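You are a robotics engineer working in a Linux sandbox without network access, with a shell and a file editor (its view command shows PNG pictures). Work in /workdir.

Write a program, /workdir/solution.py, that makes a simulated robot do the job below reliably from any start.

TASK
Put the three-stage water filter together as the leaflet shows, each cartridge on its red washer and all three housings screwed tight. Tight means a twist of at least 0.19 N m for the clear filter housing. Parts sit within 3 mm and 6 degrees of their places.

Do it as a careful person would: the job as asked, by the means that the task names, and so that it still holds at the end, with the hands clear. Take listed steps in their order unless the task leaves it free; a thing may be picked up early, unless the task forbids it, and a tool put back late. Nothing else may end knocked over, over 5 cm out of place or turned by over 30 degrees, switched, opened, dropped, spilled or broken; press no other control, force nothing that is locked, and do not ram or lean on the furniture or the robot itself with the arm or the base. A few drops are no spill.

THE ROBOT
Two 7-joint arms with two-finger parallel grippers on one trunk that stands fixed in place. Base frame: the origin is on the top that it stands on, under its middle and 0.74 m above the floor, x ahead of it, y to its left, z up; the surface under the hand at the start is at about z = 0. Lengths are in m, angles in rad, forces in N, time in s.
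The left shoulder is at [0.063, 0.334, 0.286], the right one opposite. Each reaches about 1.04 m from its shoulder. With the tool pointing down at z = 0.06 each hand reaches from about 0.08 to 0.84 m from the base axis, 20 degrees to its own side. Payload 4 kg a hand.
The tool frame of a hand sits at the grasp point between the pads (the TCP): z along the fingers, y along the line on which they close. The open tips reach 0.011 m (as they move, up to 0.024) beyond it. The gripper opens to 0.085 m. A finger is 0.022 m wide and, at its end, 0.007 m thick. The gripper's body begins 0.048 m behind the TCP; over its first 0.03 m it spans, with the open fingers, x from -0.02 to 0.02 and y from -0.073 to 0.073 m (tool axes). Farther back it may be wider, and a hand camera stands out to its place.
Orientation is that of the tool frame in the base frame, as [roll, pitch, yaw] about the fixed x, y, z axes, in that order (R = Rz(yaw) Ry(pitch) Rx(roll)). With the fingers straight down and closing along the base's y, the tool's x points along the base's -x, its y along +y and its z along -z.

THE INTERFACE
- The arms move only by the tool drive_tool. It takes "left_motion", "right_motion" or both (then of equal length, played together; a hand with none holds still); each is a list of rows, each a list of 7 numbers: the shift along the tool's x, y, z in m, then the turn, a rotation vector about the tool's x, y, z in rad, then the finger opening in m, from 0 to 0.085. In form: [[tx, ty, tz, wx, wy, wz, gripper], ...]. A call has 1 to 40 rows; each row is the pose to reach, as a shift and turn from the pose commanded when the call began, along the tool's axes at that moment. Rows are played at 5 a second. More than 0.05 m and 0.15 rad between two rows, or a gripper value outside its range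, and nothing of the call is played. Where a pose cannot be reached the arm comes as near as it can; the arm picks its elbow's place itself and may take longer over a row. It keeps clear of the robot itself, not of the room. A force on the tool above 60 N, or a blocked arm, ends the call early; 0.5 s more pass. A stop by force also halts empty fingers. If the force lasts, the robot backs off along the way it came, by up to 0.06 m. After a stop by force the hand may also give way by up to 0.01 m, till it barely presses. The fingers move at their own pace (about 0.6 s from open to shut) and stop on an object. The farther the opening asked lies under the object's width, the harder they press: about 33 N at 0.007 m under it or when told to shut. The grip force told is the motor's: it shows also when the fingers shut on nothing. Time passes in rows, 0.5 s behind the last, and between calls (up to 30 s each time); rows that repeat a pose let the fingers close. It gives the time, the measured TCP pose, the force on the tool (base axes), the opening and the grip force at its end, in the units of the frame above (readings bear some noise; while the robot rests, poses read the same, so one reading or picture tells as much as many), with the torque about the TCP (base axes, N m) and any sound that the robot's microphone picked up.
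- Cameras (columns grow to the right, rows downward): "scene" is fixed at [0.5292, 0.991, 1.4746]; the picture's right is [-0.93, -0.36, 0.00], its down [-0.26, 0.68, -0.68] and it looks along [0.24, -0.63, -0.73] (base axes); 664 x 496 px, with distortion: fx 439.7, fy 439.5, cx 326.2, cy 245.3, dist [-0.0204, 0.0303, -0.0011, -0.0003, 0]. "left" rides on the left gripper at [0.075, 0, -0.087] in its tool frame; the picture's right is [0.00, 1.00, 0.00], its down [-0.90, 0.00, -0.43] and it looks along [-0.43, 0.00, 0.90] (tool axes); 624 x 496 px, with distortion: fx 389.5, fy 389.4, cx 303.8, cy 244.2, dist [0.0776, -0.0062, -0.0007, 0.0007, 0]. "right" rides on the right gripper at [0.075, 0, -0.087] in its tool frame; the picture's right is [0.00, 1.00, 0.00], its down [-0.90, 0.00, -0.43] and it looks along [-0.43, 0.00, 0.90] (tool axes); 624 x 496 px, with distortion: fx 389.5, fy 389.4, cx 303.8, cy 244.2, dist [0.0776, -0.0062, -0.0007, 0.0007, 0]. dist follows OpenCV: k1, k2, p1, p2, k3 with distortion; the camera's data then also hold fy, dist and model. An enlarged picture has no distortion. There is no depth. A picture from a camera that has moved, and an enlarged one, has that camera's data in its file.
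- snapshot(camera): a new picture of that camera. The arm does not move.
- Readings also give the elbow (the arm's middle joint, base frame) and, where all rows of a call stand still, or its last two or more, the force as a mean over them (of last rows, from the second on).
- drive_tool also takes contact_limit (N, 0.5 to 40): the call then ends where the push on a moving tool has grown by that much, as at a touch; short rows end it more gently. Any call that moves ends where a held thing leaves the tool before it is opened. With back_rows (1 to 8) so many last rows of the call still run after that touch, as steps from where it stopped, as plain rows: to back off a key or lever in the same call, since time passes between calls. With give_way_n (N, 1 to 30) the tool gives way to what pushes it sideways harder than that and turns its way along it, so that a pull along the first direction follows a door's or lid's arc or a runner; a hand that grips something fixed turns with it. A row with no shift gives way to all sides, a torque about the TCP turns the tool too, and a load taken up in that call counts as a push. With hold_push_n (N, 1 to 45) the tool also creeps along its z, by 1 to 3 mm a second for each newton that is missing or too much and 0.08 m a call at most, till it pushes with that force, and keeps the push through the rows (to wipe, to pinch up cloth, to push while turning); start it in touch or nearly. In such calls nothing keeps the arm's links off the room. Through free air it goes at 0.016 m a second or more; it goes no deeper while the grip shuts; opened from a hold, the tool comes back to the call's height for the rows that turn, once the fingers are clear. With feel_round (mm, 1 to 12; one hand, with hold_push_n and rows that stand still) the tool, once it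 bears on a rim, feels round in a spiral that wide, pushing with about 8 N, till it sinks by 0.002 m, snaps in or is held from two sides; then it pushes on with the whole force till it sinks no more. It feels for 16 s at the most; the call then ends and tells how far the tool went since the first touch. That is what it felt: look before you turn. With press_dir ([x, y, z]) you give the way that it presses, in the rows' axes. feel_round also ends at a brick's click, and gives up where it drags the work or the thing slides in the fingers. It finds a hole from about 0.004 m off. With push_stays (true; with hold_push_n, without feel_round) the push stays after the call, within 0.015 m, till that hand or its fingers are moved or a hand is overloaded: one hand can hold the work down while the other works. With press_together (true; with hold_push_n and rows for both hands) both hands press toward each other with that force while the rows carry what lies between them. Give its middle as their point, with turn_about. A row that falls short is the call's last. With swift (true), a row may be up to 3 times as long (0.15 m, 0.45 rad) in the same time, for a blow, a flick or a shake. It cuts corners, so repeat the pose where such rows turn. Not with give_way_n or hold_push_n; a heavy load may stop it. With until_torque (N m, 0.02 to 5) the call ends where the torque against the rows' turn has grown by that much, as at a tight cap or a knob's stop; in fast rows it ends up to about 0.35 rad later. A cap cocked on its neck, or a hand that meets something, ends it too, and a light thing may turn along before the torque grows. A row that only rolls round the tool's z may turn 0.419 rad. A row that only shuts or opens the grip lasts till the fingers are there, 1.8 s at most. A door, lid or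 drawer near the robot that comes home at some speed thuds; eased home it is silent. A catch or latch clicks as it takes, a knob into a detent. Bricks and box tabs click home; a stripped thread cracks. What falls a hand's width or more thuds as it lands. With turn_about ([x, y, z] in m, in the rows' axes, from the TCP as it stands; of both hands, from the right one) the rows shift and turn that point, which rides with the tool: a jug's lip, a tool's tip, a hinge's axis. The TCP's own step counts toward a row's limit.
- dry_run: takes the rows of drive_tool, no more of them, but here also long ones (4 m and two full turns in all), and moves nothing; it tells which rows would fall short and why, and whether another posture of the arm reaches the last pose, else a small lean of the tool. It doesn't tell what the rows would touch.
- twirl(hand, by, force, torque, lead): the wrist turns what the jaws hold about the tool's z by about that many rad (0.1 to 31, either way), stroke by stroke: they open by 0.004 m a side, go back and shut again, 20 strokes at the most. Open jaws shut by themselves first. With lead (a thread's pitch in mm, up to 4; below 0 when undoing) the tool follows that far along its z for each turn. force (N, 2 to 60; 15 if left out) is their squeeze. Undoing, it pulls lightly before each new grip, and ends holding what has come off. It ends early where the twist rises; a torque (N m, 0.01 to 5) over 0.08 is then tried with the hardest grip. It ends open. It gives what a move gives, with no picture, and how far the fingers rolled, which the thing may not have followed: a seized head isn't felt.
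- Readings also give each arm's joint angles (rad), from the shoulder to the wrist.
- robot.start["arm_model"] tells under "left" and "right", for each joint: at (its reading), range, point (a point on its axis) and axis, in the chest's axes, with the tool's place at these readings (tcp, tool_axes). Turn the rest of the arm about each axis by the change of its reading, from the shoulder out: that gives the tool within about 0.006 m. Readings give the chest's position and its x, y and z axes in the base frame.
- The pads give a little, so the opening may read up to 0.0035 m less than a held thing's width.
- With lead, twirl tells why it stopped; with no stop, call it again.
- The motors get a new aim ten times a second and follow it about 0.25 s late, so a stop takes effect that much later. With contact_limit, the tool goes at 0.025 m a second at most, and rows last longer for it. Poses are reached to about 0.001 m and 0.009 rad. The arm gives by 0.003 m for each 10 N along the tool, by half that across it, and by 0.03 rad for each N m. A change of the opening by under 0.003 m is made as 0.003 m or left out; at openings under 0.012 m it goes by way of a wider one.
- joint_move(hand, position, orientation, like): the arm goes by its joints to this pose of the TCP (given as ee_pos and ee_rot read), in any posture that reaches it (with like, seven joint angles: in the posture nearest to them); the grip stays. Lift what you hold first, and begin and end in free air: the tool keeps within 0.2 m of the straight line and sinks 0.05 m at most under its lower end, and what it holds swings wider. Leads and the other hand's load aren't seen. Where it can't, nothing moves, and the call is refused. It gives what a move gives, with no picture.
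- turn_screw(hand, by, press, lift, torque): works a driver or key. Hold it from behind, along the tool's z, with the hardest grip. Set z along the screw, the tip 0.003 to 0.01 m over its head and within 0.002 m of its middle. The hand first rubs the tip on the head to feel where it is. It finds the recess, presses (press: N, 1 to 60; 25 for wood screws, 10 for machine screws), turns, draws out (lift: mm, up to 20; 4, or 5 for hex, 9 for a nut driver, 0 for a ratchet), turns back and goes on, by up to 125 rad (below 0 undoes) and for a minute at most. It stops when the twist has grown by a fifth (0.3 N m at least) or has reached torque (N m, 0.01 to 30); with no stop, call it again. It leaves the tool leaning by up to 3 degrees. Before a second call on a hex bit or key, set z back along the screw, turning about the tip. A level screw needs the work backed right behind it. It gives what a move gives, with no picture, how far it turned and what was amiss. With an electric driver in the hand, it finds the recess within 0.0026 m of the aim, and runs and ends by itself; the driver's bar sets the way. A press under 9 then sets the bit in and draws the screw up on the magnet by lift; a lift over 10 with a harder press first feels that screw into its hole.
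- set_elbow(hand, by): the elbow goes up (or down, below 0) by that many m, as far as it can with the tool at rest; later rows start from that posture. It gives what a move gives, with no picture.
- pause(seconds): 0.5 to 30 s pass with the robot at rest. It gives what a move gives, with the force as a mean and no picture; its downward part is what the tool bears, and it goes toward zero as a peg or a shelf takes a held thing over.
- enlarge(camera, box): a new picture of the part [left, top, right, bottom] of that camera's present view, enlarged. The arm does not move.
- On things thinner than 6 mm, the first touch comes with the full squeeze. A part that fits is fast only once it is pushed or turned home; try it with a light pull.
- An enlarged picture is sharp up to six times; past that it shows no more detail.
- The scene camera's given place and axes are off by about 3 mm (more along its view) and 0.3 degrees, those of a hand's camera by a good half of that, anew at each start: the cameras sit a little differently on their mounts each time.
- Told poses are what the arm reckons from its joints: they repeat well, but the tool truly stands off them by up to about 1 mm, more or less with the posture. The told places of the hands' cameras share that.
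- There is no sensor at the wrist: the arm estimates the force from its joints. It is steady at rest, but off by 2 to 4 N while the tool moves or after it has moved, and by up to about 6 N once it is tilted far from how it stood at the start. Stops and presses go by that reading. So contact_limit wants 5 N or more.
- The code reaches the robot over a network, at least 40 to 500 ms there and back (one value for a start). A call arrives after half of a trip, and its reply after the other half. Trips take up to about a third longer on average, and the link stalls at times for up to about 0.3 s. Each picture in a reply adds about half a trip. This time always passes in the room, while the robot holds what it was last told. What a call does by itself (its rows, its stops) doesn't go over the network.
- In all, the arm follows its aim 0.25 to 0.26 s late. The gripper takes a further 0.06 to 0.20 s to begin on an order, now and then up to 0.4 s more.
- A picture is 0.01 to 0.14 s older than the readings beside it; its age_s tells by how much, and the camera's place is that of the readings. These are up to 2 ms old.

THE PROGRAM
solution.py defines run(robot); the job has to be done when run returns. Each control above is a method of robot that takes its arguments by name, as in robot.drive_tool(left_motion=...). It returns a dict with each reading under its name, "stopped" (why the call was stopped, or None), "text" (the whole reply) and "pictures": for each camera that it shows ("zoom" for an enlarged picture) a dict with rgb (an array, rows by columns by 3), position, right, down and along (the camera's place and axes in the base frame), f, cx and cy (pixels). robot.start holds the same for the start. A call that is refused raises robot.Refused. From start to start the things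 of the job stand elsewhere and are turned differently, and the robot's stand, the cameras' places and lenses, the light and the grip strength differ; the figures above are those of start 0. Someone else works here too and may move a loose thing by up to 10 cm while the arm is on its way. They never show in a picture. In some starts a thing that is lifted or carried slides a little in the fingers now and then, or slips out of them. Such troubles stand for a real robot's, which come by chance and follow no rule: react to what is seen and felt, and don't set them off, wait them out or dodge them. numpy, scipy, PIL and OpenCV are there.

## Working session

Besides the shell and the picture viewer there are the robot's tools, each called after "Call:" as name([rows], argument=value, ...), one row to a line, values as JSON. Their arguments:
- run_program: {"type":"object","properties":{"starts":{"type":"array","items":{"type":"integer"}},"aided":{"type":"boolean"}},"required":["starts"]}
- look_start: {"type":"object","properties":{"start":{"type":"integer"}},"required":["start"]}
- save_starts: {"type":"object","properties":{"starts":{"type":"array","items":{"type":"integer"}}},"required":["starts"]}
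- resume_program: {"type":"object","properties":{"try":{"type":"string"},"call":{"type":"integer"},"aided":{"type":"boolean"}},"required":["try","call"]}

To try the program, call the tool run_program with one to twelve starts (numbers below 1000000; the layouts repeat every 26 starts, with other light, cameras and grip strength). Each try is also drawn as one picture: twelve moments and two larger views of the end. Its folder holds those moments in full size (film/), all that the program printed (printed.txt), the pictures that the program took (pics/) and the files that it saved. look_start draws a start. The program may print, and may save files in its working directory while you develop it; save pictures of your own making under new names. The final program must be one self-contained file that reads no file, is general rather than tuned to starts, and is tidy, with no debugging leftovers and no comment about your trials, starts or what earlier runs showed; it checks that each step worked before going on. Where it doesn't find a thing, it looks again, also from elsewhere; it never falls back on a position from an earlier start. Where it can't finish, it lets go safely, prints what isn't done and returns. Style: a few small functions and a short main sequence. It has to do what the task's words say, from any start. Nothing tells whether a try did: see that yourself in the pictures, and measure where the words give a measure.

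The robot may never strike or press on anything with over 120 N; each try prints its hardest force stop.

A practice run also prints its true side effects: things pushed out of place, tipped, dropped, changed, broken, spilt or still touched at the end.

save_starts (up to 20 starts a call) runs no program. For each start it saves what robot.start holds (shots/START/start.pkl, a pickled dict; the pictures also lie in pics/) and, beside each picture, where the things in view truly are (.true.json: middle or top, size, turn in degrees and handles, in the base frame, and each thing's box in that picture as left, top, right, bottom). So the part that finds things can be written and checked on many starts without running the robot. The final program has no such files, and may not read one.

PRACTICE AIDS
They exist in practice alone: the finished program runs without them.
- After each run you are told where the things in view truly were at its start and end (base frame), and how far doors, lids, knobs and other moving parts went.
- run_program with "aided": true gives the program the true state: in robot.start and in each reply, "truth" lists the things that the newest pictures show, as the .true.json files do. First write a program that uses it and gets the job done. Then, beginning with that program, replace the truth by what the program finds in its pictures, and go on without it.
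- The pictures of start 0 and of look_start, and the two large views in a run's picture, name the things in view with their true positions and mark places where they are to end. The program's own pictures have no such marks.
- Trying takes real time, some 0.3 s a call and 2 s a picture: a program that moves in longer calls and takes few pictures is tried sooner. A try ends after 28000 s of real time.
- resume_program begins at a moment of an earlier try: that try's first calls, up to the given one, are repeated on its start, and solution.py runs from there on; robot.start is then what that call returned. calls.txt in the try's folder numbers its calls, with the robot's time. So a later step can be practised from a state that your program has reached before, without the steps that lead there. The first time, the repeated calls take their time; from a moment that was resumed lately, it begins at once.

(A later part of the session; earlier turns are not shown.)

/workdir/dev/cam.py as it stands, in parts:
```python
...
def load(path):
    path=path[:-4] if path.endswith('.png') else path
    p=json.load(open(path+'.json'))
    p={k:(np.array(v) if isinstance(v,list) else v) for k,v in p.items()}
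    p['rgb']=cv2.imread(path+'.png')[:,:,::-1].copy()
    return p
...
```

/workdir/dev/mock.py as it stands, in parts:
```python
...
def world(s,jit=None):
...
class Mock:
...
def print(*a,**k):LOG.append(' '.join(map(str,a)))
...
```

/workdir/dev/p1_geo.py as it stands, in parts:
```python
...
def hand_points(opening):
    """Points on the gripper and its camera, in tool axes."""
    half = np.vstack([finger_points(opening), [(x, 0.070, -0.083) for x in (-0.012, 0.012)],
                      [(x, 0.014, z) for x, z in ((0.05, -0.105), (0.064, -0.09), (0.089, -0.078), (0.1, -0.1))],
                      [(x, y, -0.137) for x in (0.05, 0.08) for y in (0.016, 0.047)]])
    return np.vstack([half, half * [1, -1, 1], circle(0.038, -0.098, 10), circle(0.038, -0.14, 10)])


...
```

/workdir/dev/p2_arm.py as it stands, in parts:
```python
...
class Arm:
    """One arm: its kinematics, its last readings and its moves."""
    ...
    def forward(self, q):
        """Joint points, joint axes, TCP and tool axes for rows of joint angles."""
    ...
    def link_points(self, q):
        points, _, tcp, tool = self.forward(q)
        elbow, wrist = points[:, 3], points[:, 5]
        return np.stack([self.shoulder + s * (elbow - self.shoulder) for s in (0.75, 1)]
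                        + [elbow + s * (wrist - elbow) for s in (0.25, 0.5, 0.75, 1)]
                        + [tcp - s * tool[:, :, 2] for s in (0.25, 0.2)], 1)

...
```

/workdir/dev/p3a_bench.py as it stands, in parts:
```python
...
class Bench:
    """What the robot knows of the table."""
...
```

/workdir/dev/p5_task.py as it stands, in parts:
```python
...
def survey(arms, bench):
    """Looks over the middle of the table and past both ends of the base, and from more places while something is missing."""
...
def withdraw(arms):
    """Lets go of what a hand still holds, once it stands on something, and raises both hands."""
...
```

View /workdir/runs/030_start111/film.png

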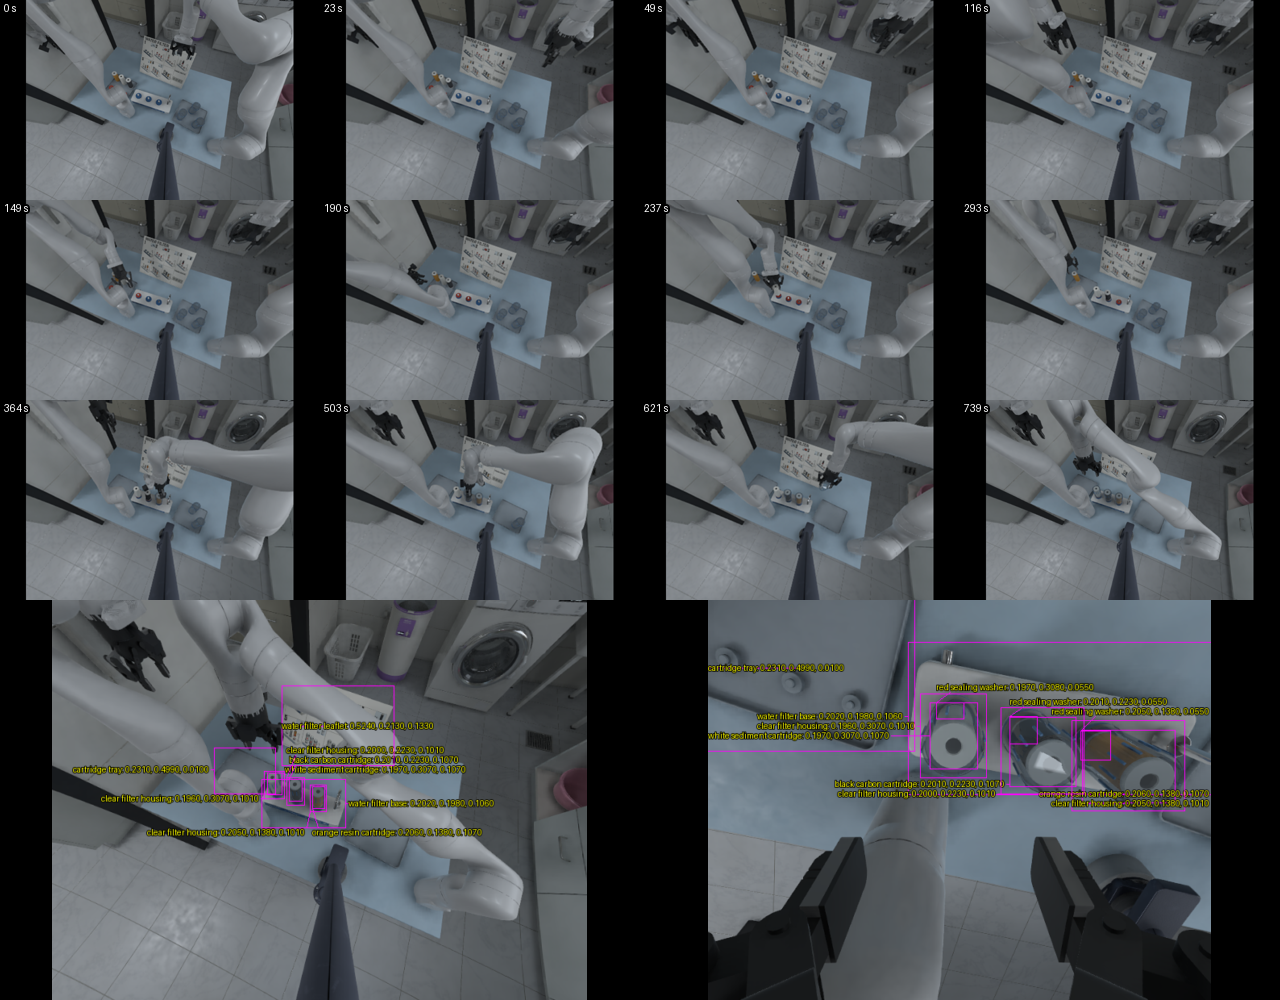

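Call:
save_starts(starts=[111])

```text
shots/111: start.pkl, pics/000_scene.true.json, pics/000_right.true.json, pics/000_left.true.json
```

```bash
cd /workdir; cat dev/mock.py; ls shots | tr '\n' ' '; ls runs/030_start111/pics | head -20; ls runs | grep -E "start(7|33|59|85)$"
```

```text
import pickle,sys,time,traceback
import numpy as np
exec(''.join(open('/workdir/dev/'+f+'.py').read() for f in('p1_geo','p2_arm','p3a_bench','p3b_plan','p4a','p4b','p4c','p5_task')))
np.set_printoptions(precision=3,suppress=True,linewidth=200)
L=pickle.load(open('/workdir/dev/layouts.pkl','rb'))
def world(s,jit=None):
    T=L[s%26];g=lambda k:[t for t in T if k in t['name']]
    pose=lambda t,d=0:np.array([*t['centre'][:2],np.radians(t['yaw']+d)])+(0 if jit is None else jit.uniform(-1,1,3)*[.015,.008,.08])
    w=pose(g('white sed')[0]);loose=[]
    for x,c in((0,WHITE),(0.07,BLACK),(-0.07,ORANGE)):
        loose+=[Part(c,placed(w,np.array([x,0,0.004]))),Part(WASHER,placed(w,np.array([x,-0.093,0.013])))]
    h=pose(g('housing tray')[0])
    for x,y in((-0.062,-0.045),(0.062,-0.045),(0,0.045)):loose.append(Part(HOUSING,placed(h,np.array([x,y,0.004]))))
    return Bench(pose(g('base')[0]),pose(g('leaflet')[0],-90),loose,[replace(p) for p in loose])
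class Mock:
    class Refused(Exception):pass
    def __init__(s,n):
        s.start=pickle.load(open(f'/workdir/shots/{n%26}/start.pkl','rb'));s.bench=world(n,np.random.default_rng(n) if n>=26 else None)
        s.k={k:Arm(s,k) for k in('left','right')};s.t=0;s.calls=0;s.turned=0;s.warn=[];s.w={k:0.085 for k in s.k}
        for a in s.k.values():a.q=a.follow(a.q,a.p,a.axes)
    def reply(s,stopped=None):
        r={'stopped':stopped,'time':s.t};s.calls+=1;s.t+=0.7
        for k,a in s.k.items():
            _,_,p,ax=(v[0] for v in a.forward(a.q))
            r.update({k+'_ee_pos':p,k+'_ee_rot':Rotation.from_matrix(ax).as_euler('xyz'),k+'_joint angles':a.q,k+'_width':s.w[k],k+'_wrist_torque':[0,0,0.7 if s.turned>18.7 and s.w[k]<.06 else .1],k+'_force':[0,0,0]})
        return r
    def pause(s,seconds):s.t+=seconds;return s.reply()
    def joint_move(s,hand,position,orientation,like):
        a=s.k[hand];s.t+=np.abs(a.q-like).max()/0.45;a.q=np.array(like);s.turned=0;return s.reply()
    def drive_tool(s,left_motion=None,right_motion=None,**kw):
        k='left' if left_motion else 'right';rows=np.array(left_motion or right_motion);a=s.k[k]
        assert 1<=len(rows)<=40
        d=np.diff(np.vstack([np.zeros(7),rows]),axis=0)
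        assert np.linalg.norm(d[:,:3],axis=1).max()<=.05 and (np.linalg.norm(d[:,3:6],axis=1).max()<=.15 or np.abs(d[:,3:5]).max()<1e-9) and 0<=rows[-1,6]<=.085,rows
        _,_,p,ax=(v[0] for v in a.forward(a.q))
        for r in rows:
            a.q=a.follow(a.q,p+ax@r[:3],ax@Rotation.from_rotvec(r[3:6]).as_matrix());s.t+=0.2
            if a.slack(a.q)<-0.0:s.warn.append(f'limit {k} {a.q.round(2)} '+' '.join(f.name for f in traceback.extract_stack()[-6:-2]))
        o=rows[-1,6];s.w[k]=o+0.012 if min(abs(o-0.028),abs(o-0.044))<1e-6 else o
        if abs(o-.044)<1e-6:s.turned+=np.linalg.norm(rows[-1,3:6])
        return s.reply()
class Cam:
    def calibrate(s,v):pass
class V:pass
def _look(s):s.camera=Cam();v=V();v.bench=s.robot.bench;v.p=s.p;return v
Arm.look=_look
def find_fixture(v,name,known=None):return v[0].bench.base
def read_bench(v,b):
    LOG.append(len(v))
    if not b.homes:
        w=v[0].bench;b.base,b.leaflet,b.loose,b.homes=w.base,w.leaflet,w.loose,w.homes
def anyhow(v,part,shift):return replace(part,score=1)
def examine(v,part,*a):return replace(part,score=1)
LOG=[]
_print=print
def print(*a,**k):LOG.append(' '.join(map(str,a)))
if __name__=='__main__':
  for n in map(int,sys.argv[1:]):
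    m=Mock(n);t=time.time();LOG.clear()
    try:run(m);res=LOG
    except Exception as e:res='FAIL '+traceback.format_exc()[-500:]
    _print(n,res,f'sim {m.t:.0f}s calls {m.calls} cpu {time.time()-t:.0f}s',m.warn[:1],flush=True)
0 1 10 11 111 12 13 14 15 16 17 18 19 2 20 21 22 23 24 25 3 4 5 6 7 8 9 000_left.json
000_left.png
000_right.json
000_right.png
000_scene.json
000_scene.png
006_right.json
006_right.png
009_right.json
009_right.png
012_right.json
012_right.png
015_right.json
015_right.png
028_right.json
028_right.png
031_right.json
031_right.png
034_right.json
034_right.png
003_start7
011_start7
013_start7
019_start7
027_start7
```

```bash
cd /workdir/dev; python3 - <<'E'
import pickle,numpy as np
np.set_printoptions(precision=3,suppress=True,linewidth=200)
for n in [*range(26),111]:
    s=pickle.load(open(f'/workdir/shots/{n}/start.pkl','rb'))
    print(n,np.array(s['left_ee_pos']),np.array(s['right_ee_pos']),np.array(s['left_joint angles']).round(2) if n in(7,111,5) else '',np.array(s['chest position']) if n in (7,111) else '')
E
cat > z11.py <<'E'
from mock import *
import mock
from builtins import print
G=mock.__dict__;_jm=Mock.joint_move;_dt=Mock.drive_tool
def jm(s,hand,**k):
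    a=s.k[hand];q0=a.q;r=_jm(s,hand,**k);q=np.linspace(q0,a.q,9);_,_,p,ax=a.forward(q);H=p[:,None]+hand_points(.085)@ax.transpose(0,2,1)
    if s.calls<20:print(s.calls,hand,q0.round(2),a.q.round(2),p[0].round(2),p[-1].round(2),'ymax',H[...,1].max(1).round(3),'links',a.link_points(q)[...,1].max().round(3))
    return r
Mock.joint_move=jm
n=int(sys.argv[1]);m=Mock(n);m.start=pickle.load(open(f'/workdir/shots/{n}/start.pkl','rb'));m.k={k:Arm(m,k) for k in('left','right')};m.bench=world(n)
arms=[Arm(m,'left'),Arm(m,'right')];arms[0].other,arms[1].other=arms[::-1];b=Bench();withdraw(arms);survey(arms,b)
E
python3 z11.py 111; python3 z11.py 7
```

```text
0 [ 0.459 -0.024  0.367] [ 0.472 -0.412  0.266]  
1 [0.543 0.018 0.297] [ 0.348 -0.301  0.35 ]  
2 [0.536 0.091 0.296] [ 0.434 -0.452  0.298]  
3 [0.46  0.032 0.366] [ 0.219 -0.642  0.328]  
4 [0.458 0.039 0.366] [ 0.499 -0.544  0.299]  
5 [0.062 0.677 0.322] [0.375 0.029 0.366] [-1.43  0.09  0.16  1.71 -0.01  1.34 -1.56] 
6 [ 0.46  -0.005  0.366] [ 0.218 -0.642  0.364]  
7 [0.169 0.663 0.364] [0.375 0.031 0.304] [-1.    0.08  0.29  1.59 -0.02  1.47 -1.85] [-0.     0.     0.286]
8 [ 0.46  -0.007  0.366] [ 0.48  -0.496  0.283]  
9 [0.536 0.09  0.267] [ 0.428 -0.336  0.308]  
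10 [0.458 0.043 0.366] [ 0.443 -0.425  0.3  ]  
11 [ 0.543 -0.01   0.294] [ 0.216 -0.643  0.323]  
12 [0.541 0.051 0.299] [ 0.408 -0.36   0.313]  
13 [0.456 0.057 0.367] [ 0.415 -0.469  0.344]  
14 [ 0.459 -0.03   0.365] [ 0.531 -0.417  0.268]  
15 [0.459 0.032 0.366] [ 0.211 -0.641  0.353]  
16 [0.46  0.02  0.366] [ 0.351 -0.296  0.349]  
17 [0.458 0.041 0.366] [ 0.353 -0.294  0.353]  
18 [0.169 0.662 0.335] [0.451 0.09  0.272]  
19 [0.169 0.663 0.341] [0.374 0.041 0.265]  
20 [0.46  0.007 0.366] [ 0.218 -0.643  0.36 ]  
21 [0.065 0.68  0.288] [0.373 0.046 0.263]  
22 [0.542 0.034 0.287] [ 0.438 -0.322  0.263]  
23 [0.46  0.016 0.366] [ 0.462 -0.511  0.264]  
24 [0.46  0.01  0.365] [ 0.423 -0.463  0.304]  
25 [0.46  0.016 0.366] [ 0.444 -0.453  0.352]  
111 [0.208 0.782 0.281] [0.451 0.09  0.306] [-1.06  0.42  0.3   1.42 -0.13  1.32 -1.77] [0.    0.    0.286]
4 right [ 0.86  0.67  0.1   0.83 -0.06  1.65  2.35] [ 1.02  0.26  0.76  1.35 -0.18  1.59  2.86] [0.45 0.09 0.33] [ 0.43 -0.14  0.39] ymax [ 0.165  0.139  0.111  0.082  0.052  0.022 -0.008 -0.039 -0.068] links 0.09
5 right [ 1.02  0.26  0.76  1.35 -0.18  1.59  2.86] [ 1.02  0.26  0.76  1.35 -0.18  1.59  1.29] [ 0.43 -0.14  0.39] [ 0.43 -0.14  0.39] ymax [-0.068 -0.067 -0.069 -0.06  -0.054 -0.051 -0.046 -0.043 -0.044] links -0.144
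6 right [ 1.02  0.26  0.76  1.35 -0.18  1.59  1.29] [ 1.02  0.26  0.76  1.35 -0.18  1.59 -0.28] [ 0.43 -0.14  0.39] [ 0.43 -0.14  0.39] ymax [-0.044 -0.043 -0.046 -0.051 -0.054 -0.06  -0.069 -0.067 -0.068] links -0.144
7 right [ 1.02  0.26  0.76  1.35 -0.18  1.59 -0.28] [ 1.02  0.26  0.76  1.35 -0.18  1.59 -1.85] [ 0.43 -0.14  0.39] [ 0.43 -0.14  0.39] ymax [-0.068 -0.067 -0.069 -0.073 -0.081 -0.09  -0.102 -0.107 -0.106] links -0.144
9 left [-1.06  0.4   0.31  1.29 -0.12  1.47 -1.78] [-0.3   0.31  0.15  1.32 -0.06  1.52 -1.91] [0.21 0.78 0.33] [0.47 0.5  0.36] ymax [0.857 0.836 0.809 0.777 0.741 0.708 0.672 0.632 0.59 ] links 0.782
10 left [-0.3   0.31  0.15  1.32 -0.06  1.52 -1.91] [ 0.46  0.21  0.    1.35  0.    1.58 -2.03] [0.47 0.5  0.36] [0.42 0.15 0.39] ymax [0.59  0.546 0.501 0.456 0.413 0.37  0.329 0.288 0.249] links 0.503
11 left [ 0.46  0.21  0.    1.35  0.    1.58 -2.03] [ 0.46  0.21  0.    1.35  0.    1.58 -0.46] [0.42 0.15 0.39] [0.42 0.15 0.39] ymax [0.249 0.25  0.247 0.241 0.239 0.232 0.224 0.225 0.224] links 0.304
12 left [ 0.46  0.21  0.    1.35  0.    1.58 -0.46] [0.46 0.21 0.   1.35 0.   1.58 1.11] [0.42 0.15 0.39] [0.42 0.15 0.39] ymax [0.224 0.225 0.224 0.219 0.212 0.202 0.19  0.186 0.187] links 0.304
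13 left [0.46 0.21 0.   1.35 0.   1.58 1.11] [0.46 0.21 0.   1.35 0.   1.58 2.68] [0.42 0.15 0.39] [0.42 0.15 0.39] ymax [0.187 0.186 0.191 0.202 0.212 0.219 0.224 0.226 0.224] links 0.304
15 left [0.46 0.21 0.   1.35 0.   1.58 2.68] [-0.13  0.03  0.    1.54  0.    1.57  2.48] [0.42 0.15 0.39] [0.39 0.37 0.4 ] ymax [0.224 0.256 0.286 0.315 0.343 0.368 0.392 0.414 0.434] links 0.371
16 left [-0.13  0.03  0.    1.54  0.    1.57  2.48] [-0.72 -0.15  0.    1.73 -0.    1.56  2.29] [0.39 0.37 0.4 ] [0.25 0.5  0.39] ymax [0.434 0.451 0.466 0.479 0.49  0.499 0.513 0.524 0.533] links 0.496
17 left [-0.72 -0.15  0.    1.73 -0.    1.56  2.29] [-0.72 -0.15  0.    1.73 -0.    1.56  0.72] [0.25 0.5  0.39] [0.25 0.5  0.39] ymax [0.533 0.533 0.537 0.549 0.559 0.566 0.57  0.572 0.571] links 0.496
18 left [-0.72 -0.15  0.    1.73 -0.    1.56  0.72] [-0.72 -0.15  0.    1.73 -0.    1.56 -0.85] [0.25 0.5  0.39] [0.25 0.5  0.39] ymax [0.571 0.572 0.571 0.579 0.585 0.588 0.593 0.596 0.596] links 0.496
19 left [-0.72 -0.15  0.    1.73 -0.    1.56 -0.85] [-0.72 -0.15  0.    1.73 -0.    1.56 -2.42] [0.25 0.5  0.39] [0.25 0.5  0.39] ymax [0.596 0.596 0.593 0.588 0.585 0.579 0.571 0.572 0.571] links 0.496
4 right [ 0.89  0.4   0.07  1.27 -0.03  1.47  2.32] [ 1.02  0.26  0.76  1.35 -0.18  1.59  2.86] [0.37 0.03 0.33] [ 0.43 -0.14  0.39] ymax [ 0.106  0.085  0.064  0.042  0.02  -0.002 -0.024 -0.046 -0.068] links 0.031
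5 right [ 1.02  0.26  0.76  1.35 -0.18  1.59  2.86] [ 1.02  0.26  0.76  1.35 -0.18  1.59  1.29] [ 0.43 -0.14  0.39] [ 0.43 -0.14  0.39] ymax [-0.068 -0.067 -0.069 -0.06  -0.054 -0.051 -0.046 -0.043 -0.044] links -0.144
6 right [ 1.02  0.26  0.76  1.35 -0.18  1.59  1.29] [ 1.02  0.26  0.76  1.35 -0.18  1.59 -0.28] [ 0.43 -0.14  0.39] [ 0.43 -0.14  0.39] ymax [-0.044 -0.043 -0.046 -0.051 -0.054 -0.06  -0.069 -0.067 -0.068] links -0.144
7 right [ 1.02  0.26  0.76  1.35 -0.18  1.59 -0.28] [ 1.02  0.26  0.76  1.35 -0.18  1.59 -1.85] [ 0.43 -0.14  0.39] [ 0.43 -0.14  0.39] ymax [-0.068 -0.067 -0.069 -0.073 -0.081 -0.09  -0.102 -0.107 -0.106] links -0.144
9 left [-1.    0.08  0.29  1.59 -0.02  1.47 -1.85] [-0.27  0.15  0.15  1.47 -0.01  1.52 -1.94] [0.17 0.66 0.36] [0.41 0.47 0.38] ymax [0.739 0.729 0.715 0.695 0.672 0.649 0.624 0.595 0.563] links 0.663
10 left [-0.27  0.15  0.15  1.47 -0.01  1.52 -1.94] [ 0.46  0.21  0.    1.35  0.    1.58 -2.03] [0.41 0.47 0.38] [0.42 0.15 0.39] ymax [0.563 0.527 0.489 0.451 0.412 0.372 0.331 0.29  0.249] links 0.472
11 left [ 0.46  0.21  0.    1.35  0.    1.58 -2.03] [ 0.46  0.21  0.    1.35  0.    1.58 -0.46] [0.42 0.15 0.39] [0.42 0.15 0.39] ymax [0.249 0.25  0.247 0.241 0.239 0.232 0.224 0.226 0.224] links 0.304
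12 left [ 0.46  0.21  0.    1.35  0.    1.58 -0.46] [0.46 0.21 0.   1.35 0.   1.58 1.11] [0.42 0.15 0.39] [0.42 0.15 0.39] ymax [0.224 0.226 0.224 0.219 0.212 0.202 0.191 0.186 0.187] links 0.304
13 left [0.46 0.21 0.   1.35 0.   1.58 1.11] [0.46 0.21 0.   1.35 0.   1.58 2.68] [0.42 0.15 0.39] [0.42 0.15 0.39] ymax [0.187 0.186 0.191 0.202 0.212 0.219 0.224 0.226 0.224] links 0.304
15 left [ 0.46  0.21 -0.    1.35  0.    1.58  2.68] [-0.13  0.03 -0.    1.54  0.    1.57  2.48] [0.42 0.15 0.39] [0.39 0.37 0.4 ] ymax [0.224 0.256 0.286 0.315 0.343 0.369 0.392 0.414 0.434] links 0.371
16 left [-0.13  0.03 -0.    1.54  0.    1.57  2.48] [-0.72 -0.15  0.    1.73  0.    1.56  2.29] [0.39 0.37 0.4 ] [0.25 0.5  0.39] ymax [0.434 0.451 0.467 0.479 0.49  0.499 0.513 0.524 0.534] links 0.496
17 left [-0.72 -0.15  0.    1.73  0.    1.56  2.29] [-0.72 -0.15  0.    1.73  0.    1.56  0.72] [0.25 0.5  0.39] [0.25 0.5  0.39] ymax [0.534 0.533 0.537 0.549 0.559 0.566 0.571 0.572 0.571] links 0.496
18 left [-0.72 -0.15  0.    1.73  0.    1.56  0.72] [-0.72 -0.15  0.    1.73  0.    1.56 -0.85] [0.25 0.5  0.39] [0.25 0.5  0.39] ymax [0.571 0.572 0.571 0.579 0.585 0.588 0.593 0.596 0.596] links 0.496
19 left [-0.72 -0.15  0.    1.73  0.    1.56 -0.85] [-0.72 -0.15  0.    1.73  0.    1.56 -2.42] [0.25 0.5  0.39] [0.25 0.5  0.39] ymax [0.596 0.596 0.593 0.588 0.585 0.579 0.571 0.572 0.571] links 0.496
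```

View /workdir/runs/030_start111/film/01_23s.png

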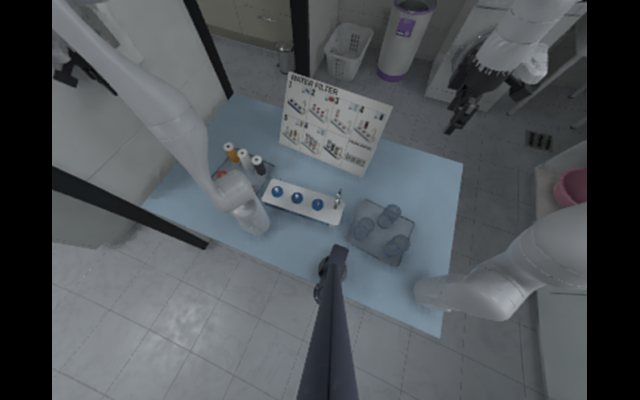

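Call:
save_starts(starts=[213,215,226,227,229,239,241,252,253,255,265,267,278,279,281,291,293,304,305,307])

```text
shots/213: start.pkl, pics/000_scene.true.json, pics/000_right.true.json, pics/000_left.true.json
shots/215: start.pkl, pics/000_scene.true.json, pics/000_right.true.json, pics/000_left.true.json
shots/226: start.pkl, pics/000_scene.true.json, pics/000_right.true.json, pics/000_left.true.json
shots/227: start.pkl, pics/000_scene.true.json, pics/000_right.true.json, pics/000_left.true.json
shots/229: start.pkl, pics/000_scene.true.json, pics/000_right.true.json, pics/000_left.true.json
shots/239: start.pkl, pics/000_scene.true.json, pics/000_right.true.json, pics/000_left.true.json
shots/241: start.pkl, pics/000_scene.true.json, pics/000_right.true.json, pics/000_left.true.json
shots/252: start.pkl, pics/000_scene.true.json, pics/000_right.true.json, pics/000_left.true.json
shots/253: start.pkl, pics/000_scene.true.json, pics/000_right.true.json, pics/000_left.true.json
shots/255: start.pkl, pics/000_scene.true.json, pics/000_right.true.json, pics/000_left.true.json
shots/265: start.pkl, pics/000_scene.true.json, pics/000_right.true.json, pics/000_left.true.json
shots/267: start.pkl, pics/000_scene.true.json, pics/000_right.true.json, pics/000_left.true.json
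shots/278: start.pkl, pics/000_scene.true.json, pics/000_right.true.json, pics/000_left.true.json
shots/279: start.pkl, pics/000_scene.true.json, pics/000_right.true.json, pics/000_left.true.json
shots/281: start.pkl, pics/000_scene.true.json, pics/000_right.true.json, pics/000_left.true.json
shots/291: start.pkl, pics/000_scene.true.json, pics/000_right.true.json, pics/000_left.true.json
shots/293: start.pkl, pics/000_scene.true.json, pics/000_right.true.json, pics/000_left.true.json
shots/304: start.pkl, pics/000_scene.true.json, pics/000_right.true.json, pics/000_left.true.json
shots/305: start.pkl, pics/000_scene.true.json, pics/000_right.true.json, pics/000_left.true.json
shots/307: start.pkl, pics/000_scene.true.json, pics/000_right.true.json, pics/000_left.true.json
```

View /workdir/runs/030_start111/pics/000_scene.png

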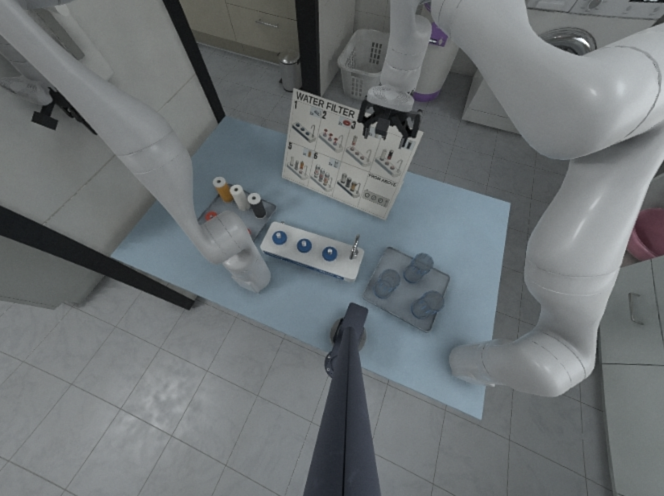

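View /workdir/runs/030_start111/pics/000_left.png

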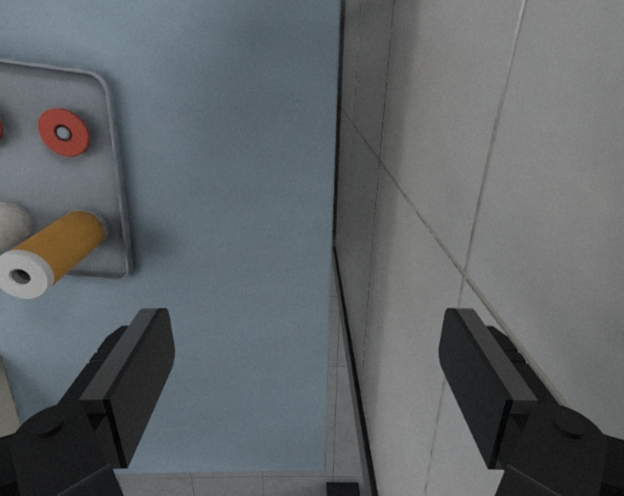

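```bash
cd /workdir/dev; cat > z12.py <<'E'
import pickle,numpy as np,glob,json,os
np.set_printoptions(precision=2,suppress=True,linewidth=200)
L=pickle.load(open('layouts.pkl','rb'))
rows=[]
for d in glob.glob('/workdir/shots/*'):
    n=int(os.path.basename(d));s=pickle.load(open(d+'/start.pkl','rb'));rows.append((n%26,n,s))
for l,n,s in sorted(rows,key=lambda r:r[:2]):
    if l in (5,7,18,19,21):
        c=[t for t in L[l] if 'crank' in t['name']]
        print(l,n,np.array(s['left_ee_pos']),np.array(s['left_ee_rot']),np.array(s['right_ee_pos']),np.array(s['left_joint angles']),(c[0]['centre'],c[0].get('size')) if c else '')
E
python3 z12.py; grep -h -A14 crank /workdir/shots/111/pics/*.true.json | tr -d ' \n' | cut -c1-900
```

```text
5 5 [0.06 0.68 0.32] [-3.14  0.    3.14] [0.37 0.03 0.37] [-1.43  0.09  0.15  1.71 -0.01  1.34 -1.55] ([0.3, 0.79, 0.492], None)
5 213 [0.06 0.8  0.26] [-3.14 -0.   -3.14] [0.37 0.06 0.28] [-1.51  0.42  0.08  1.47 -0.04  1.25 -1.55] ([0.3, 0.79, 0.492], None)
5 239 [0.06 0.8  0.27] [3.14 0.   3.14] [0.37 0.06 0.24] [-1.52  0.42  0.07  1.45 -0.03  1.28 -1.55] ([0.3, 0.79, 0.492], None)
5 265 [0.06 0.68 0.36] [-3.14  0.   -3.14] [0.45 0.08 0.28] [-1.47  0.08  0.11  1.6  -0.01  1.46 -1.56] ([0.3, 0.79, 0.492], None)
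5 291 [0.06 0.8  0.26] [ 3.14 -0.   -3.14] [0.37 0.06 0.32] [-1.45  0.42  0.18  1.47 -0.07  1.26 -1.51] ([0.3, 0.79, 0.492], None)
7 7 [0.17 0.66 0.36] [3.14 0.   3.14] [0.38 0.03 0.3 ] [-0.99  0.08  0.29  1.59 -0.02  1.47 -1.85] 
7 111 [0.21 0.78 0.28] [3.14 0.   3.14] [0.45 0.09 0.31] [-1.06  0.42  0.3   1.42 -0.13  1.32 -1.77] 
7 215 [0.17 0.66 0.31] [-3.14  0.    3.14] [0.37 0.04 0.36] [-0.85  0.11  0.47  1.76 -0.05  1.28 -1.81] 
7 241 [0.17 0.66 0.36] [3.14 0.   3.14] [0.37 0.04 0.29] [-0.74  0.09  0.57  1.6  -0.05  1.47 -1.83] 
7 267 [0.17 0.66 0.34] [3.14 0.   3.14] [0.38 0.02 0.32] [-0.97  0.09  0.32  1.67 -0.03  1.38 -1.85] 
7 293 [0.21 0.78 0.27] [3.14 0.   3.14] [0.38 0.03 0.26] [-0.98  0.44  0.43  1.45 -0.18  1.29 -1.72] 
18 18 [0.17 0.66 0.34] [-3.14 -0.    3.14] [0.45 0.09 0.27] [-0.92  0.09  0.38  1.67 -0.04  1.38 -1.84] ([0.3, 0.79, 0.492], None)
18 226 [0.07 0.68 0.29] [-3.14  0.   -3.14] [0.37 0.07 0.34] [-1.24  0.12  0.36  1.78 -0.04  1.25 -1.54] ([0.3, 0.79, 0.492], None)
18 252 [0.17 0.66 0.34] [-3.14  0.   -3.14] [0.37 0.03 0.31] [-0.85  0.09  0.45  1.66 -0.04  1.4  -1.83] ([0.3, 0.79, 0.492], None)
18 278 [0.17 0.66 0.33] [-3.14  0.    3.14] [0.37 0.04 0.33] [-0.94  0.1   0.36  1.7  -0.04  1.35 -1.83] ([0.3, 0.79, 0.492], None)
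18 304 [0.21 0.78 0.27] [ 3.14  0.   -3.14] [0.37 0.04 0.27] [-1.    0.44  0.4   1.46 -0.17  1.28 -1.73] ([0.3, 0.79, 0.492], None)
19 19 [0.17 0.66 0.34] [ 3.14 -0.    3.14] [0.37 0.04 0.27] [-0.97  0.09  0.32  1.66 -0.03  1.4  -1.85] ([0.3, 0.79, 0.492], None)
19 227 [0.17 0.66 0.34] [-3.14  0.    3.14] [0.37 0.05 0.34] [-0.92  0.09  0.38  1.65 -0.03  1.41 -1.84] ([0.3, 0.79, 0.492], None)
19 253 [0.06 0.68 0.29] [ 3.14 -0.   -3.14] [0.37 0.06 0.28] [-1.26  0.12  0.34  1.79 -0.04  1.24 -1.53] ([0.3, 0.79, 0.492], None)
19 279 [0.07 0.68 0.3 ] [ 3.14  0.   -3.14] [0.38 0.   0.32] [-1.28  0.12  0.31  1.77 -0.04  1.26 -1.54] ([0.3, 0.79, 0.492], None)
19 305 [0.17 0.66 0.34] [-3.14  0.   -3.14] [0.38 0.03 0.28] [-0.97  0.09  0.32  1.67 -0.03  1.39 -1.85] ([0.3, 0.79, 0.492], None)
21 21 [0.06 0.68 0.29] [-3.14  0.   -3.14] [0.37 0.05 0.26] [-1.25  0.12  0.35  1.79 -0.04  1.23 -1.52] ([0.3, 0.79, 0.492], None)
21 229 [0.07 0.68 0.36] [-3.14  0.   -3.14] [0.37 0.05 0.3 ] [-1.29  0.09  0.3   1.6  -0.02  1.46 -1.55] ([0.3, 0.79, 0.492], None)
21 255 [0.07 0.68 0.27] [3.14 0.   3.14] [0.37 0.03 0.31] [-1.26  0.14  0.34  1.84 -0.05  1.16 -1.52] ([0.3, 0.79, 0.492], None)
21 281 [0.06 0.68 0.29] [-3.14  0.   -3.14] [0.37 0.06 0.31] [-1.28  0.12  0.32  1.79 -0.04  1.23 -1.53] ([0.3, 0.79, 0.492], None)
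21 307 [0.06 0.8  0.28] [ 3.14  0.   -3.14] [0.45 0.09 0.26] [-1.51  0.41  0.08  1.42 -0.03  1.31 -1.55] ([0.3, 0.79, 0.492], None)
{"time_s":0.0,"things":[{"name":"waterfilterbase","centre":[0.202,0.197,0.106],"size":[0.32,0.11,0.211],"yaw":-87.0,"tilt":0,"foot_top_z":[0.0,0.211]},{"name":"redsealingwasher","centre":[0.191,0.573,0.016],"size":[0.04,0.038,0.005],"yaw":-96.0,"tilt":0,"foot_top_z":[0.013,0.018],"box":[37,108,90,157]},{"name":"redsealingwasher","centre":[0.184,0.504,0.016],"size":[0.04,0.038,0.005],"yaw":-96.0,"tilt":0,"foot_top_z":[0.013,0.018],"box":[-22,99,4,148]},{"name":"whitesedimentcartridge","centre":[0.276,0.494,0.054],"size":[0.04,0.038,0.1],"yaw":-96.0,"tilt":0,"foot_top_z":[0.004,0.104],"box":[-20,200,33,265]},{"name":"blackcarboncartridge","centre":[0.269,0.425,0.054],"size":[0.04,0.038,0.1],"yaw":-96.0,"tilt":0,"foot_top_z":[0.004,0.104]},{"name":"orangeresincartridge","centre":[0.283,0.564,0.054],"size":[0.04,0.038,0.1],"yaw":-96.0,"tilt":0,"foot_top_z":[0.004,0.104],"box":[-9,207,109,299
```

Call:
save_starts(starts=[208,209,210,211,212,214,216,217,218,219,220,221,222,223,224,225,228,230,231,232])

```text
start 208: the simulator could not run this start; take another
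shots/209: start.pkl, pics/000_scene.true.json, pics/000_right.true.json, pics/000_left.true.json
shots/210: start.pkl, pics/000_scene.true.json, pics/000_right.true.json, pics/000_left.true.json
shots/211: start.pkl, pics/000_scene.true.json, pics/000_right.true.json, pics/000_left.true.json
shots/212: start.pkl, pics/000_scene.true.json, pics/000_right.true.json, pics/000_left.true.json
shots/214: start.pkl, pics/000_scene.true.json, pics/000_right.true.json, pics/000_left.true.json
shots/216: start.pkl, pics/000_scene.true.json, pics/000_right.true.json, pics/000_left.true.json
shots/217: start.pkl, pics/000_scene.true.json, pics/000_right.true.json, pics/000_left.true.json
shots/218: start.pkl, pics/000_scene.true.json, pics/000_right.true.json, pics/000_left.true.json
shots/219: start.pkl, pics/000_scene.true.json, pics/000_right.true.json, pics/000_left.true.json
shots/220: start.pkl, pics/000_scene.true.json, pics/000_right.true.json, pics/000_left.true.json
shots/221: start.pkl, pics/000_scene.true.json, pics/000_right.true.json, pics/000_left.true.json
shots/222: start.pkl, pics/000_scene.true.json, pics/000_right.true.json, pics/000_left.true.json
shots/223: start.pkl, pics/000_scene.true.json, pics/000_right.true.json, pics/000_left.true.json
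shots/224: start.pkl, pics/000_scene.true.json, pics/000_right.true.json, pics/000_left.true.json
shots/225: start.pkl, pics/000_scene.true.json, pics/000_right.true.json, pics/000_left.true.json
shots/228: start.pkl, pics/000_scene.true.json, pics/000_right.true.json, pics/000_left.true.json
shots/230: start.pkl, pics/000_scene.true.json, pics/000_right.true.json, pics/000_left.true.json
shots/231: start.pkl, pics/000_scene.true.json, pics/000_right.true.json, pics/000_left.true.json
shots/232: start.pkl, pics/000_scene.true.json, pics/000_right.true.json, pics/000_left.true.json
```

Call:
save_starts(starts=[234,235,236,237,238,240,242,243,245,246,248,249,250,251,254,256,260,261,272,298])

```text
shots/234: start.pkl, pics/000_scene.true.json, pics/000_right.true.json, pics/000_left.true.json
shots/235: start.pkl, pics/000_scene.true.json, pics/000_right.true.json, pics/000_left.true.json
shots/236: start.pkl, pics/000_scene.true.json, pics/000_right.true.json, pics/000_left.true.json
shots/237: start.pkl, pics/000_scene.true.json, pics/000_right.true.json, pics/000_left.true.json
shots/238: start.pkl, pics/000_scene.true.json, pics/000_right.true.json, pics/000_left.true.json
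shots/240: start.pkl, pics/000_scene.true.json, pics/000_right.true.json, pics/000_left.true.json
shots/242: start.pkl, pics/000_scene.true.json, pics/000_right.true.json, pics/000_left.true.json
shots/243: start.pkl, pics/000_scene.true.json, pics/000_right.true.json, pics/000_left.true.json
shots/245: start.pkl, pics/000_scene.true.json, pics/000_right.true.json, pics/000_left.true.json
shots/246: start.pkl, pics/000_scene.true.json, pics/000_right.true.json, pics/000_left.true.json
shots/248: start.pkl, pics/000_scene.true.json, pics/000_right.true.json, pics/000_left.true.json
shots/249: start.pkl, pics/000_scene.true.json, pics/000_right.true.json, pics/000_left.true.json
shots/250: start.pkl, pics/000_scene.true.json, pics/000_right.true.json, pics/000_left.true.json
shots/251: start.pkl, pics/000_scene.true.json, pics/000_right.true.json, pics/000_left.true.json
shots/254: start.pkl, pics/000_scene.true.json, pics/000_right.true.json, pics/000_left.true.json
shots/256: start.pkl, pics/000_scene.true.json, pics/000_right.true.json, pics/000_left.true.json
shots/260: start.pkl, pics/000_scene.true.json, pics/000_right.true.json, pics/000_left.true.json
shots/261: start.pkl, pics/000_scene.true.json, pics/000_right.true.json, pics/000_left.true.json
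shots/272: start.pkl, pics/000_scene.true.json, pics/000_right.true.json, pics/000_left.true.json
shots/298: start.pkl, pics/000_scene.true.json, pics/000_right.true.json, pics/000_left.true.json
```

```bash
cd /workdir/dev; cat > z12.py <<'E'
import pickle,numpy as np,glob,json,os
L=pickle.load(open('layouts.pkl','rb'))
R={}
for d in glob.glob('/workdir/shots/*'):
    if not os.path.exists(d+'/start.pkl'):continue
    n=int(os.path.basename(d));s=pickle.load(open(d+'/start.pkl','rb'));R.setdefault(n%26,[]).append((n,s))
f=lambda p:'%.2f,%.2f,%.2f'%tuple(p)
for l in sorted(R):
    if l in (5,7,18,19,21):continue
    c=[t for t in L[l] if 'crank' in t['name']];b=[t for t in L[l] if 'base' in t['name']][0]['centre']
    print(l,c[0]['centre'][1] if c else '?',round(b[1],2),' | '.join(f(s['left_ee_pos'])+' '+f(s['right_ee_pos']) for n,s in sorted(R[l],key=lambda r:r[0])))
E
python3 z12.py
```

```text
0 -0.558 -0.1 0.46,-0.02,0.37 0.47,-0.41,0.27 | 0.46,-0.00,0.37 0.50,-0.42,0.33 | 0.46,-0.00,0.37 0.50,-0.44,0.28
1 0.39 -0.2 0.54,0.02,0.30 0.35,-0.30,0.35 | 0.46,0.01,0.37 0.46,-0.39,0.33 | 0.46,0.05,0.37 0.51,-0.44,0.30 | 0.46,0.05,0.37 0.27,-0.76,0.27
2 0.39 -0.19 0.54,0.09,0.30 0.43,-0.45,0.30 | 0.46,0.02,0.37 0.45,-0.45,0.32 | 0.54,0.00,0.30 0.42,-0.42,0.32
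3 0.39 -0.19 0.46,0.03,0.37 0.22,-0.64,0.33 | 0.46,0.00,0.37 0.36,-0.29,0.34 | 0.46,0.04,0.37 0.22,-0.64,0.35
4 0.39 -0.19 0.46,0.04,0.37 0.50,-0.54,0.30 | 0.46,0.05,0.37 0.43,-0.46,0.35 | 0.45,0.07,0.37 0.37,-0.27,0.32
6 0.39 -0.18 0.46,-0.00,0.37 0.22,-0.64,0.36 | 0.46,-0.01,0.37 0.22,-0.64,0.36 | 0.46,0.06,0.37 0.22,-0.64,0.33
8 0.39 -0.2 0.46,-0.01,0.37 0.48,-0.50,0.28 | 0.46,-0.01,0.37 0.41,-0.41,0.30 | 0.46,-0.03,0.37 0.41,-0.46,0.34
9 0.39 -0.19 0.54,0.09,0.27 0.43,-0.34,0.31 | 0.46,0.02,0.37 0.36,-0.29,0.36 | 0.46,0.02,0.37 0.35,-0.29,0.35
10 0.39 -0.19 0.46,0.04,0.37 0.44,-0.43,0.30 | 0.54,0.05,0.29 0.40,-0.44,0.28
11 0.39 -0.2 0.54,-0.01,0.29 0.22,-0.64,0.32 | 0.46,-0.01,0.37 0.21,-0.64,0.35 | 0.46,-0.01,0.37 0.27,-0.76,0.29
12 -0.59 -0.02 0.54,0.05,0.30 0.41,-0.36,0.31 | 0.45,0.08,0.36 0.46,-0.45,0.32 | 0.45,0.09,0.33 0.45,-0.45,0.34 | 0.46,0.05,0.37 0.40,-0.36,0.32 | 0.46,0.04,0.37 0.43,-0.41,0.28
13 0.39 -0.18 0.46,0.06,0.37 0.41,-0.47,0.34 | 0.54,0.02,0.30 0.27,-0.75,0.27
14 ? -0.19 0.46,-0.03,0.37 0.53,-0.42,0.27 | 0.46,0.00,0.36 0.21,-0.64,0.35 | 0.46,-0.02,0.37 0.27,-0.76,0.29
15 0.39 -0.2 0.46,0.03,0.37 0.21,-0.64,0.35 | 0.54,-0.02,0.30 0.49,-0.54,0.28 | 0.46,0.02,0.37 0.52,-0.53,0.29
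16 0.39 -0.2 0.46,0.02,0.37 0.35,-0.30,0.35 | 0.46,-0.03,0.37 0.21,-0.65,0.34 | 0.46,0.02,0.37 0.39,-0.38,0.31
17 0.39 -0.19 0.46,0.04,0.37 0.35,-0.29,0.35 | 0.46,0.00,0.37 0.43,-0.33,0.26 | 0.46,0.03,0.37 0.42,-0.44,0.32
20 0.39 -0.21 0.46,0.01,0.37 0.22,-0.64,0.36 | 0.46,0.01,0.37 0.27,-0.75,0.29 | 0.46,0.04,0.37 0.43,-0.33,0.32
22 ? -0.18 0.54,0.03,0.29 0.44,-0.32,0.26 | 0.46,0.04,0.37 0.44,-0.32,0.29 | 0.54,0.06,0.28 0.23,-0.64,0.32
23 0.39 -0.18 0.46,0.02,0.37 0.46,-0.51,0.26 | 0.46,-0.00,0.37 0.41,-0.36,0.34
24 0.39 -0.17 0.46,0.01,0.36 0.42,-0.46,0.30 | 0.46,0.03,0.37 0.42,-0.34,0.27
25 ? -0.19 0.46,0.02,0.37 0.44,-0.45,0.35
```

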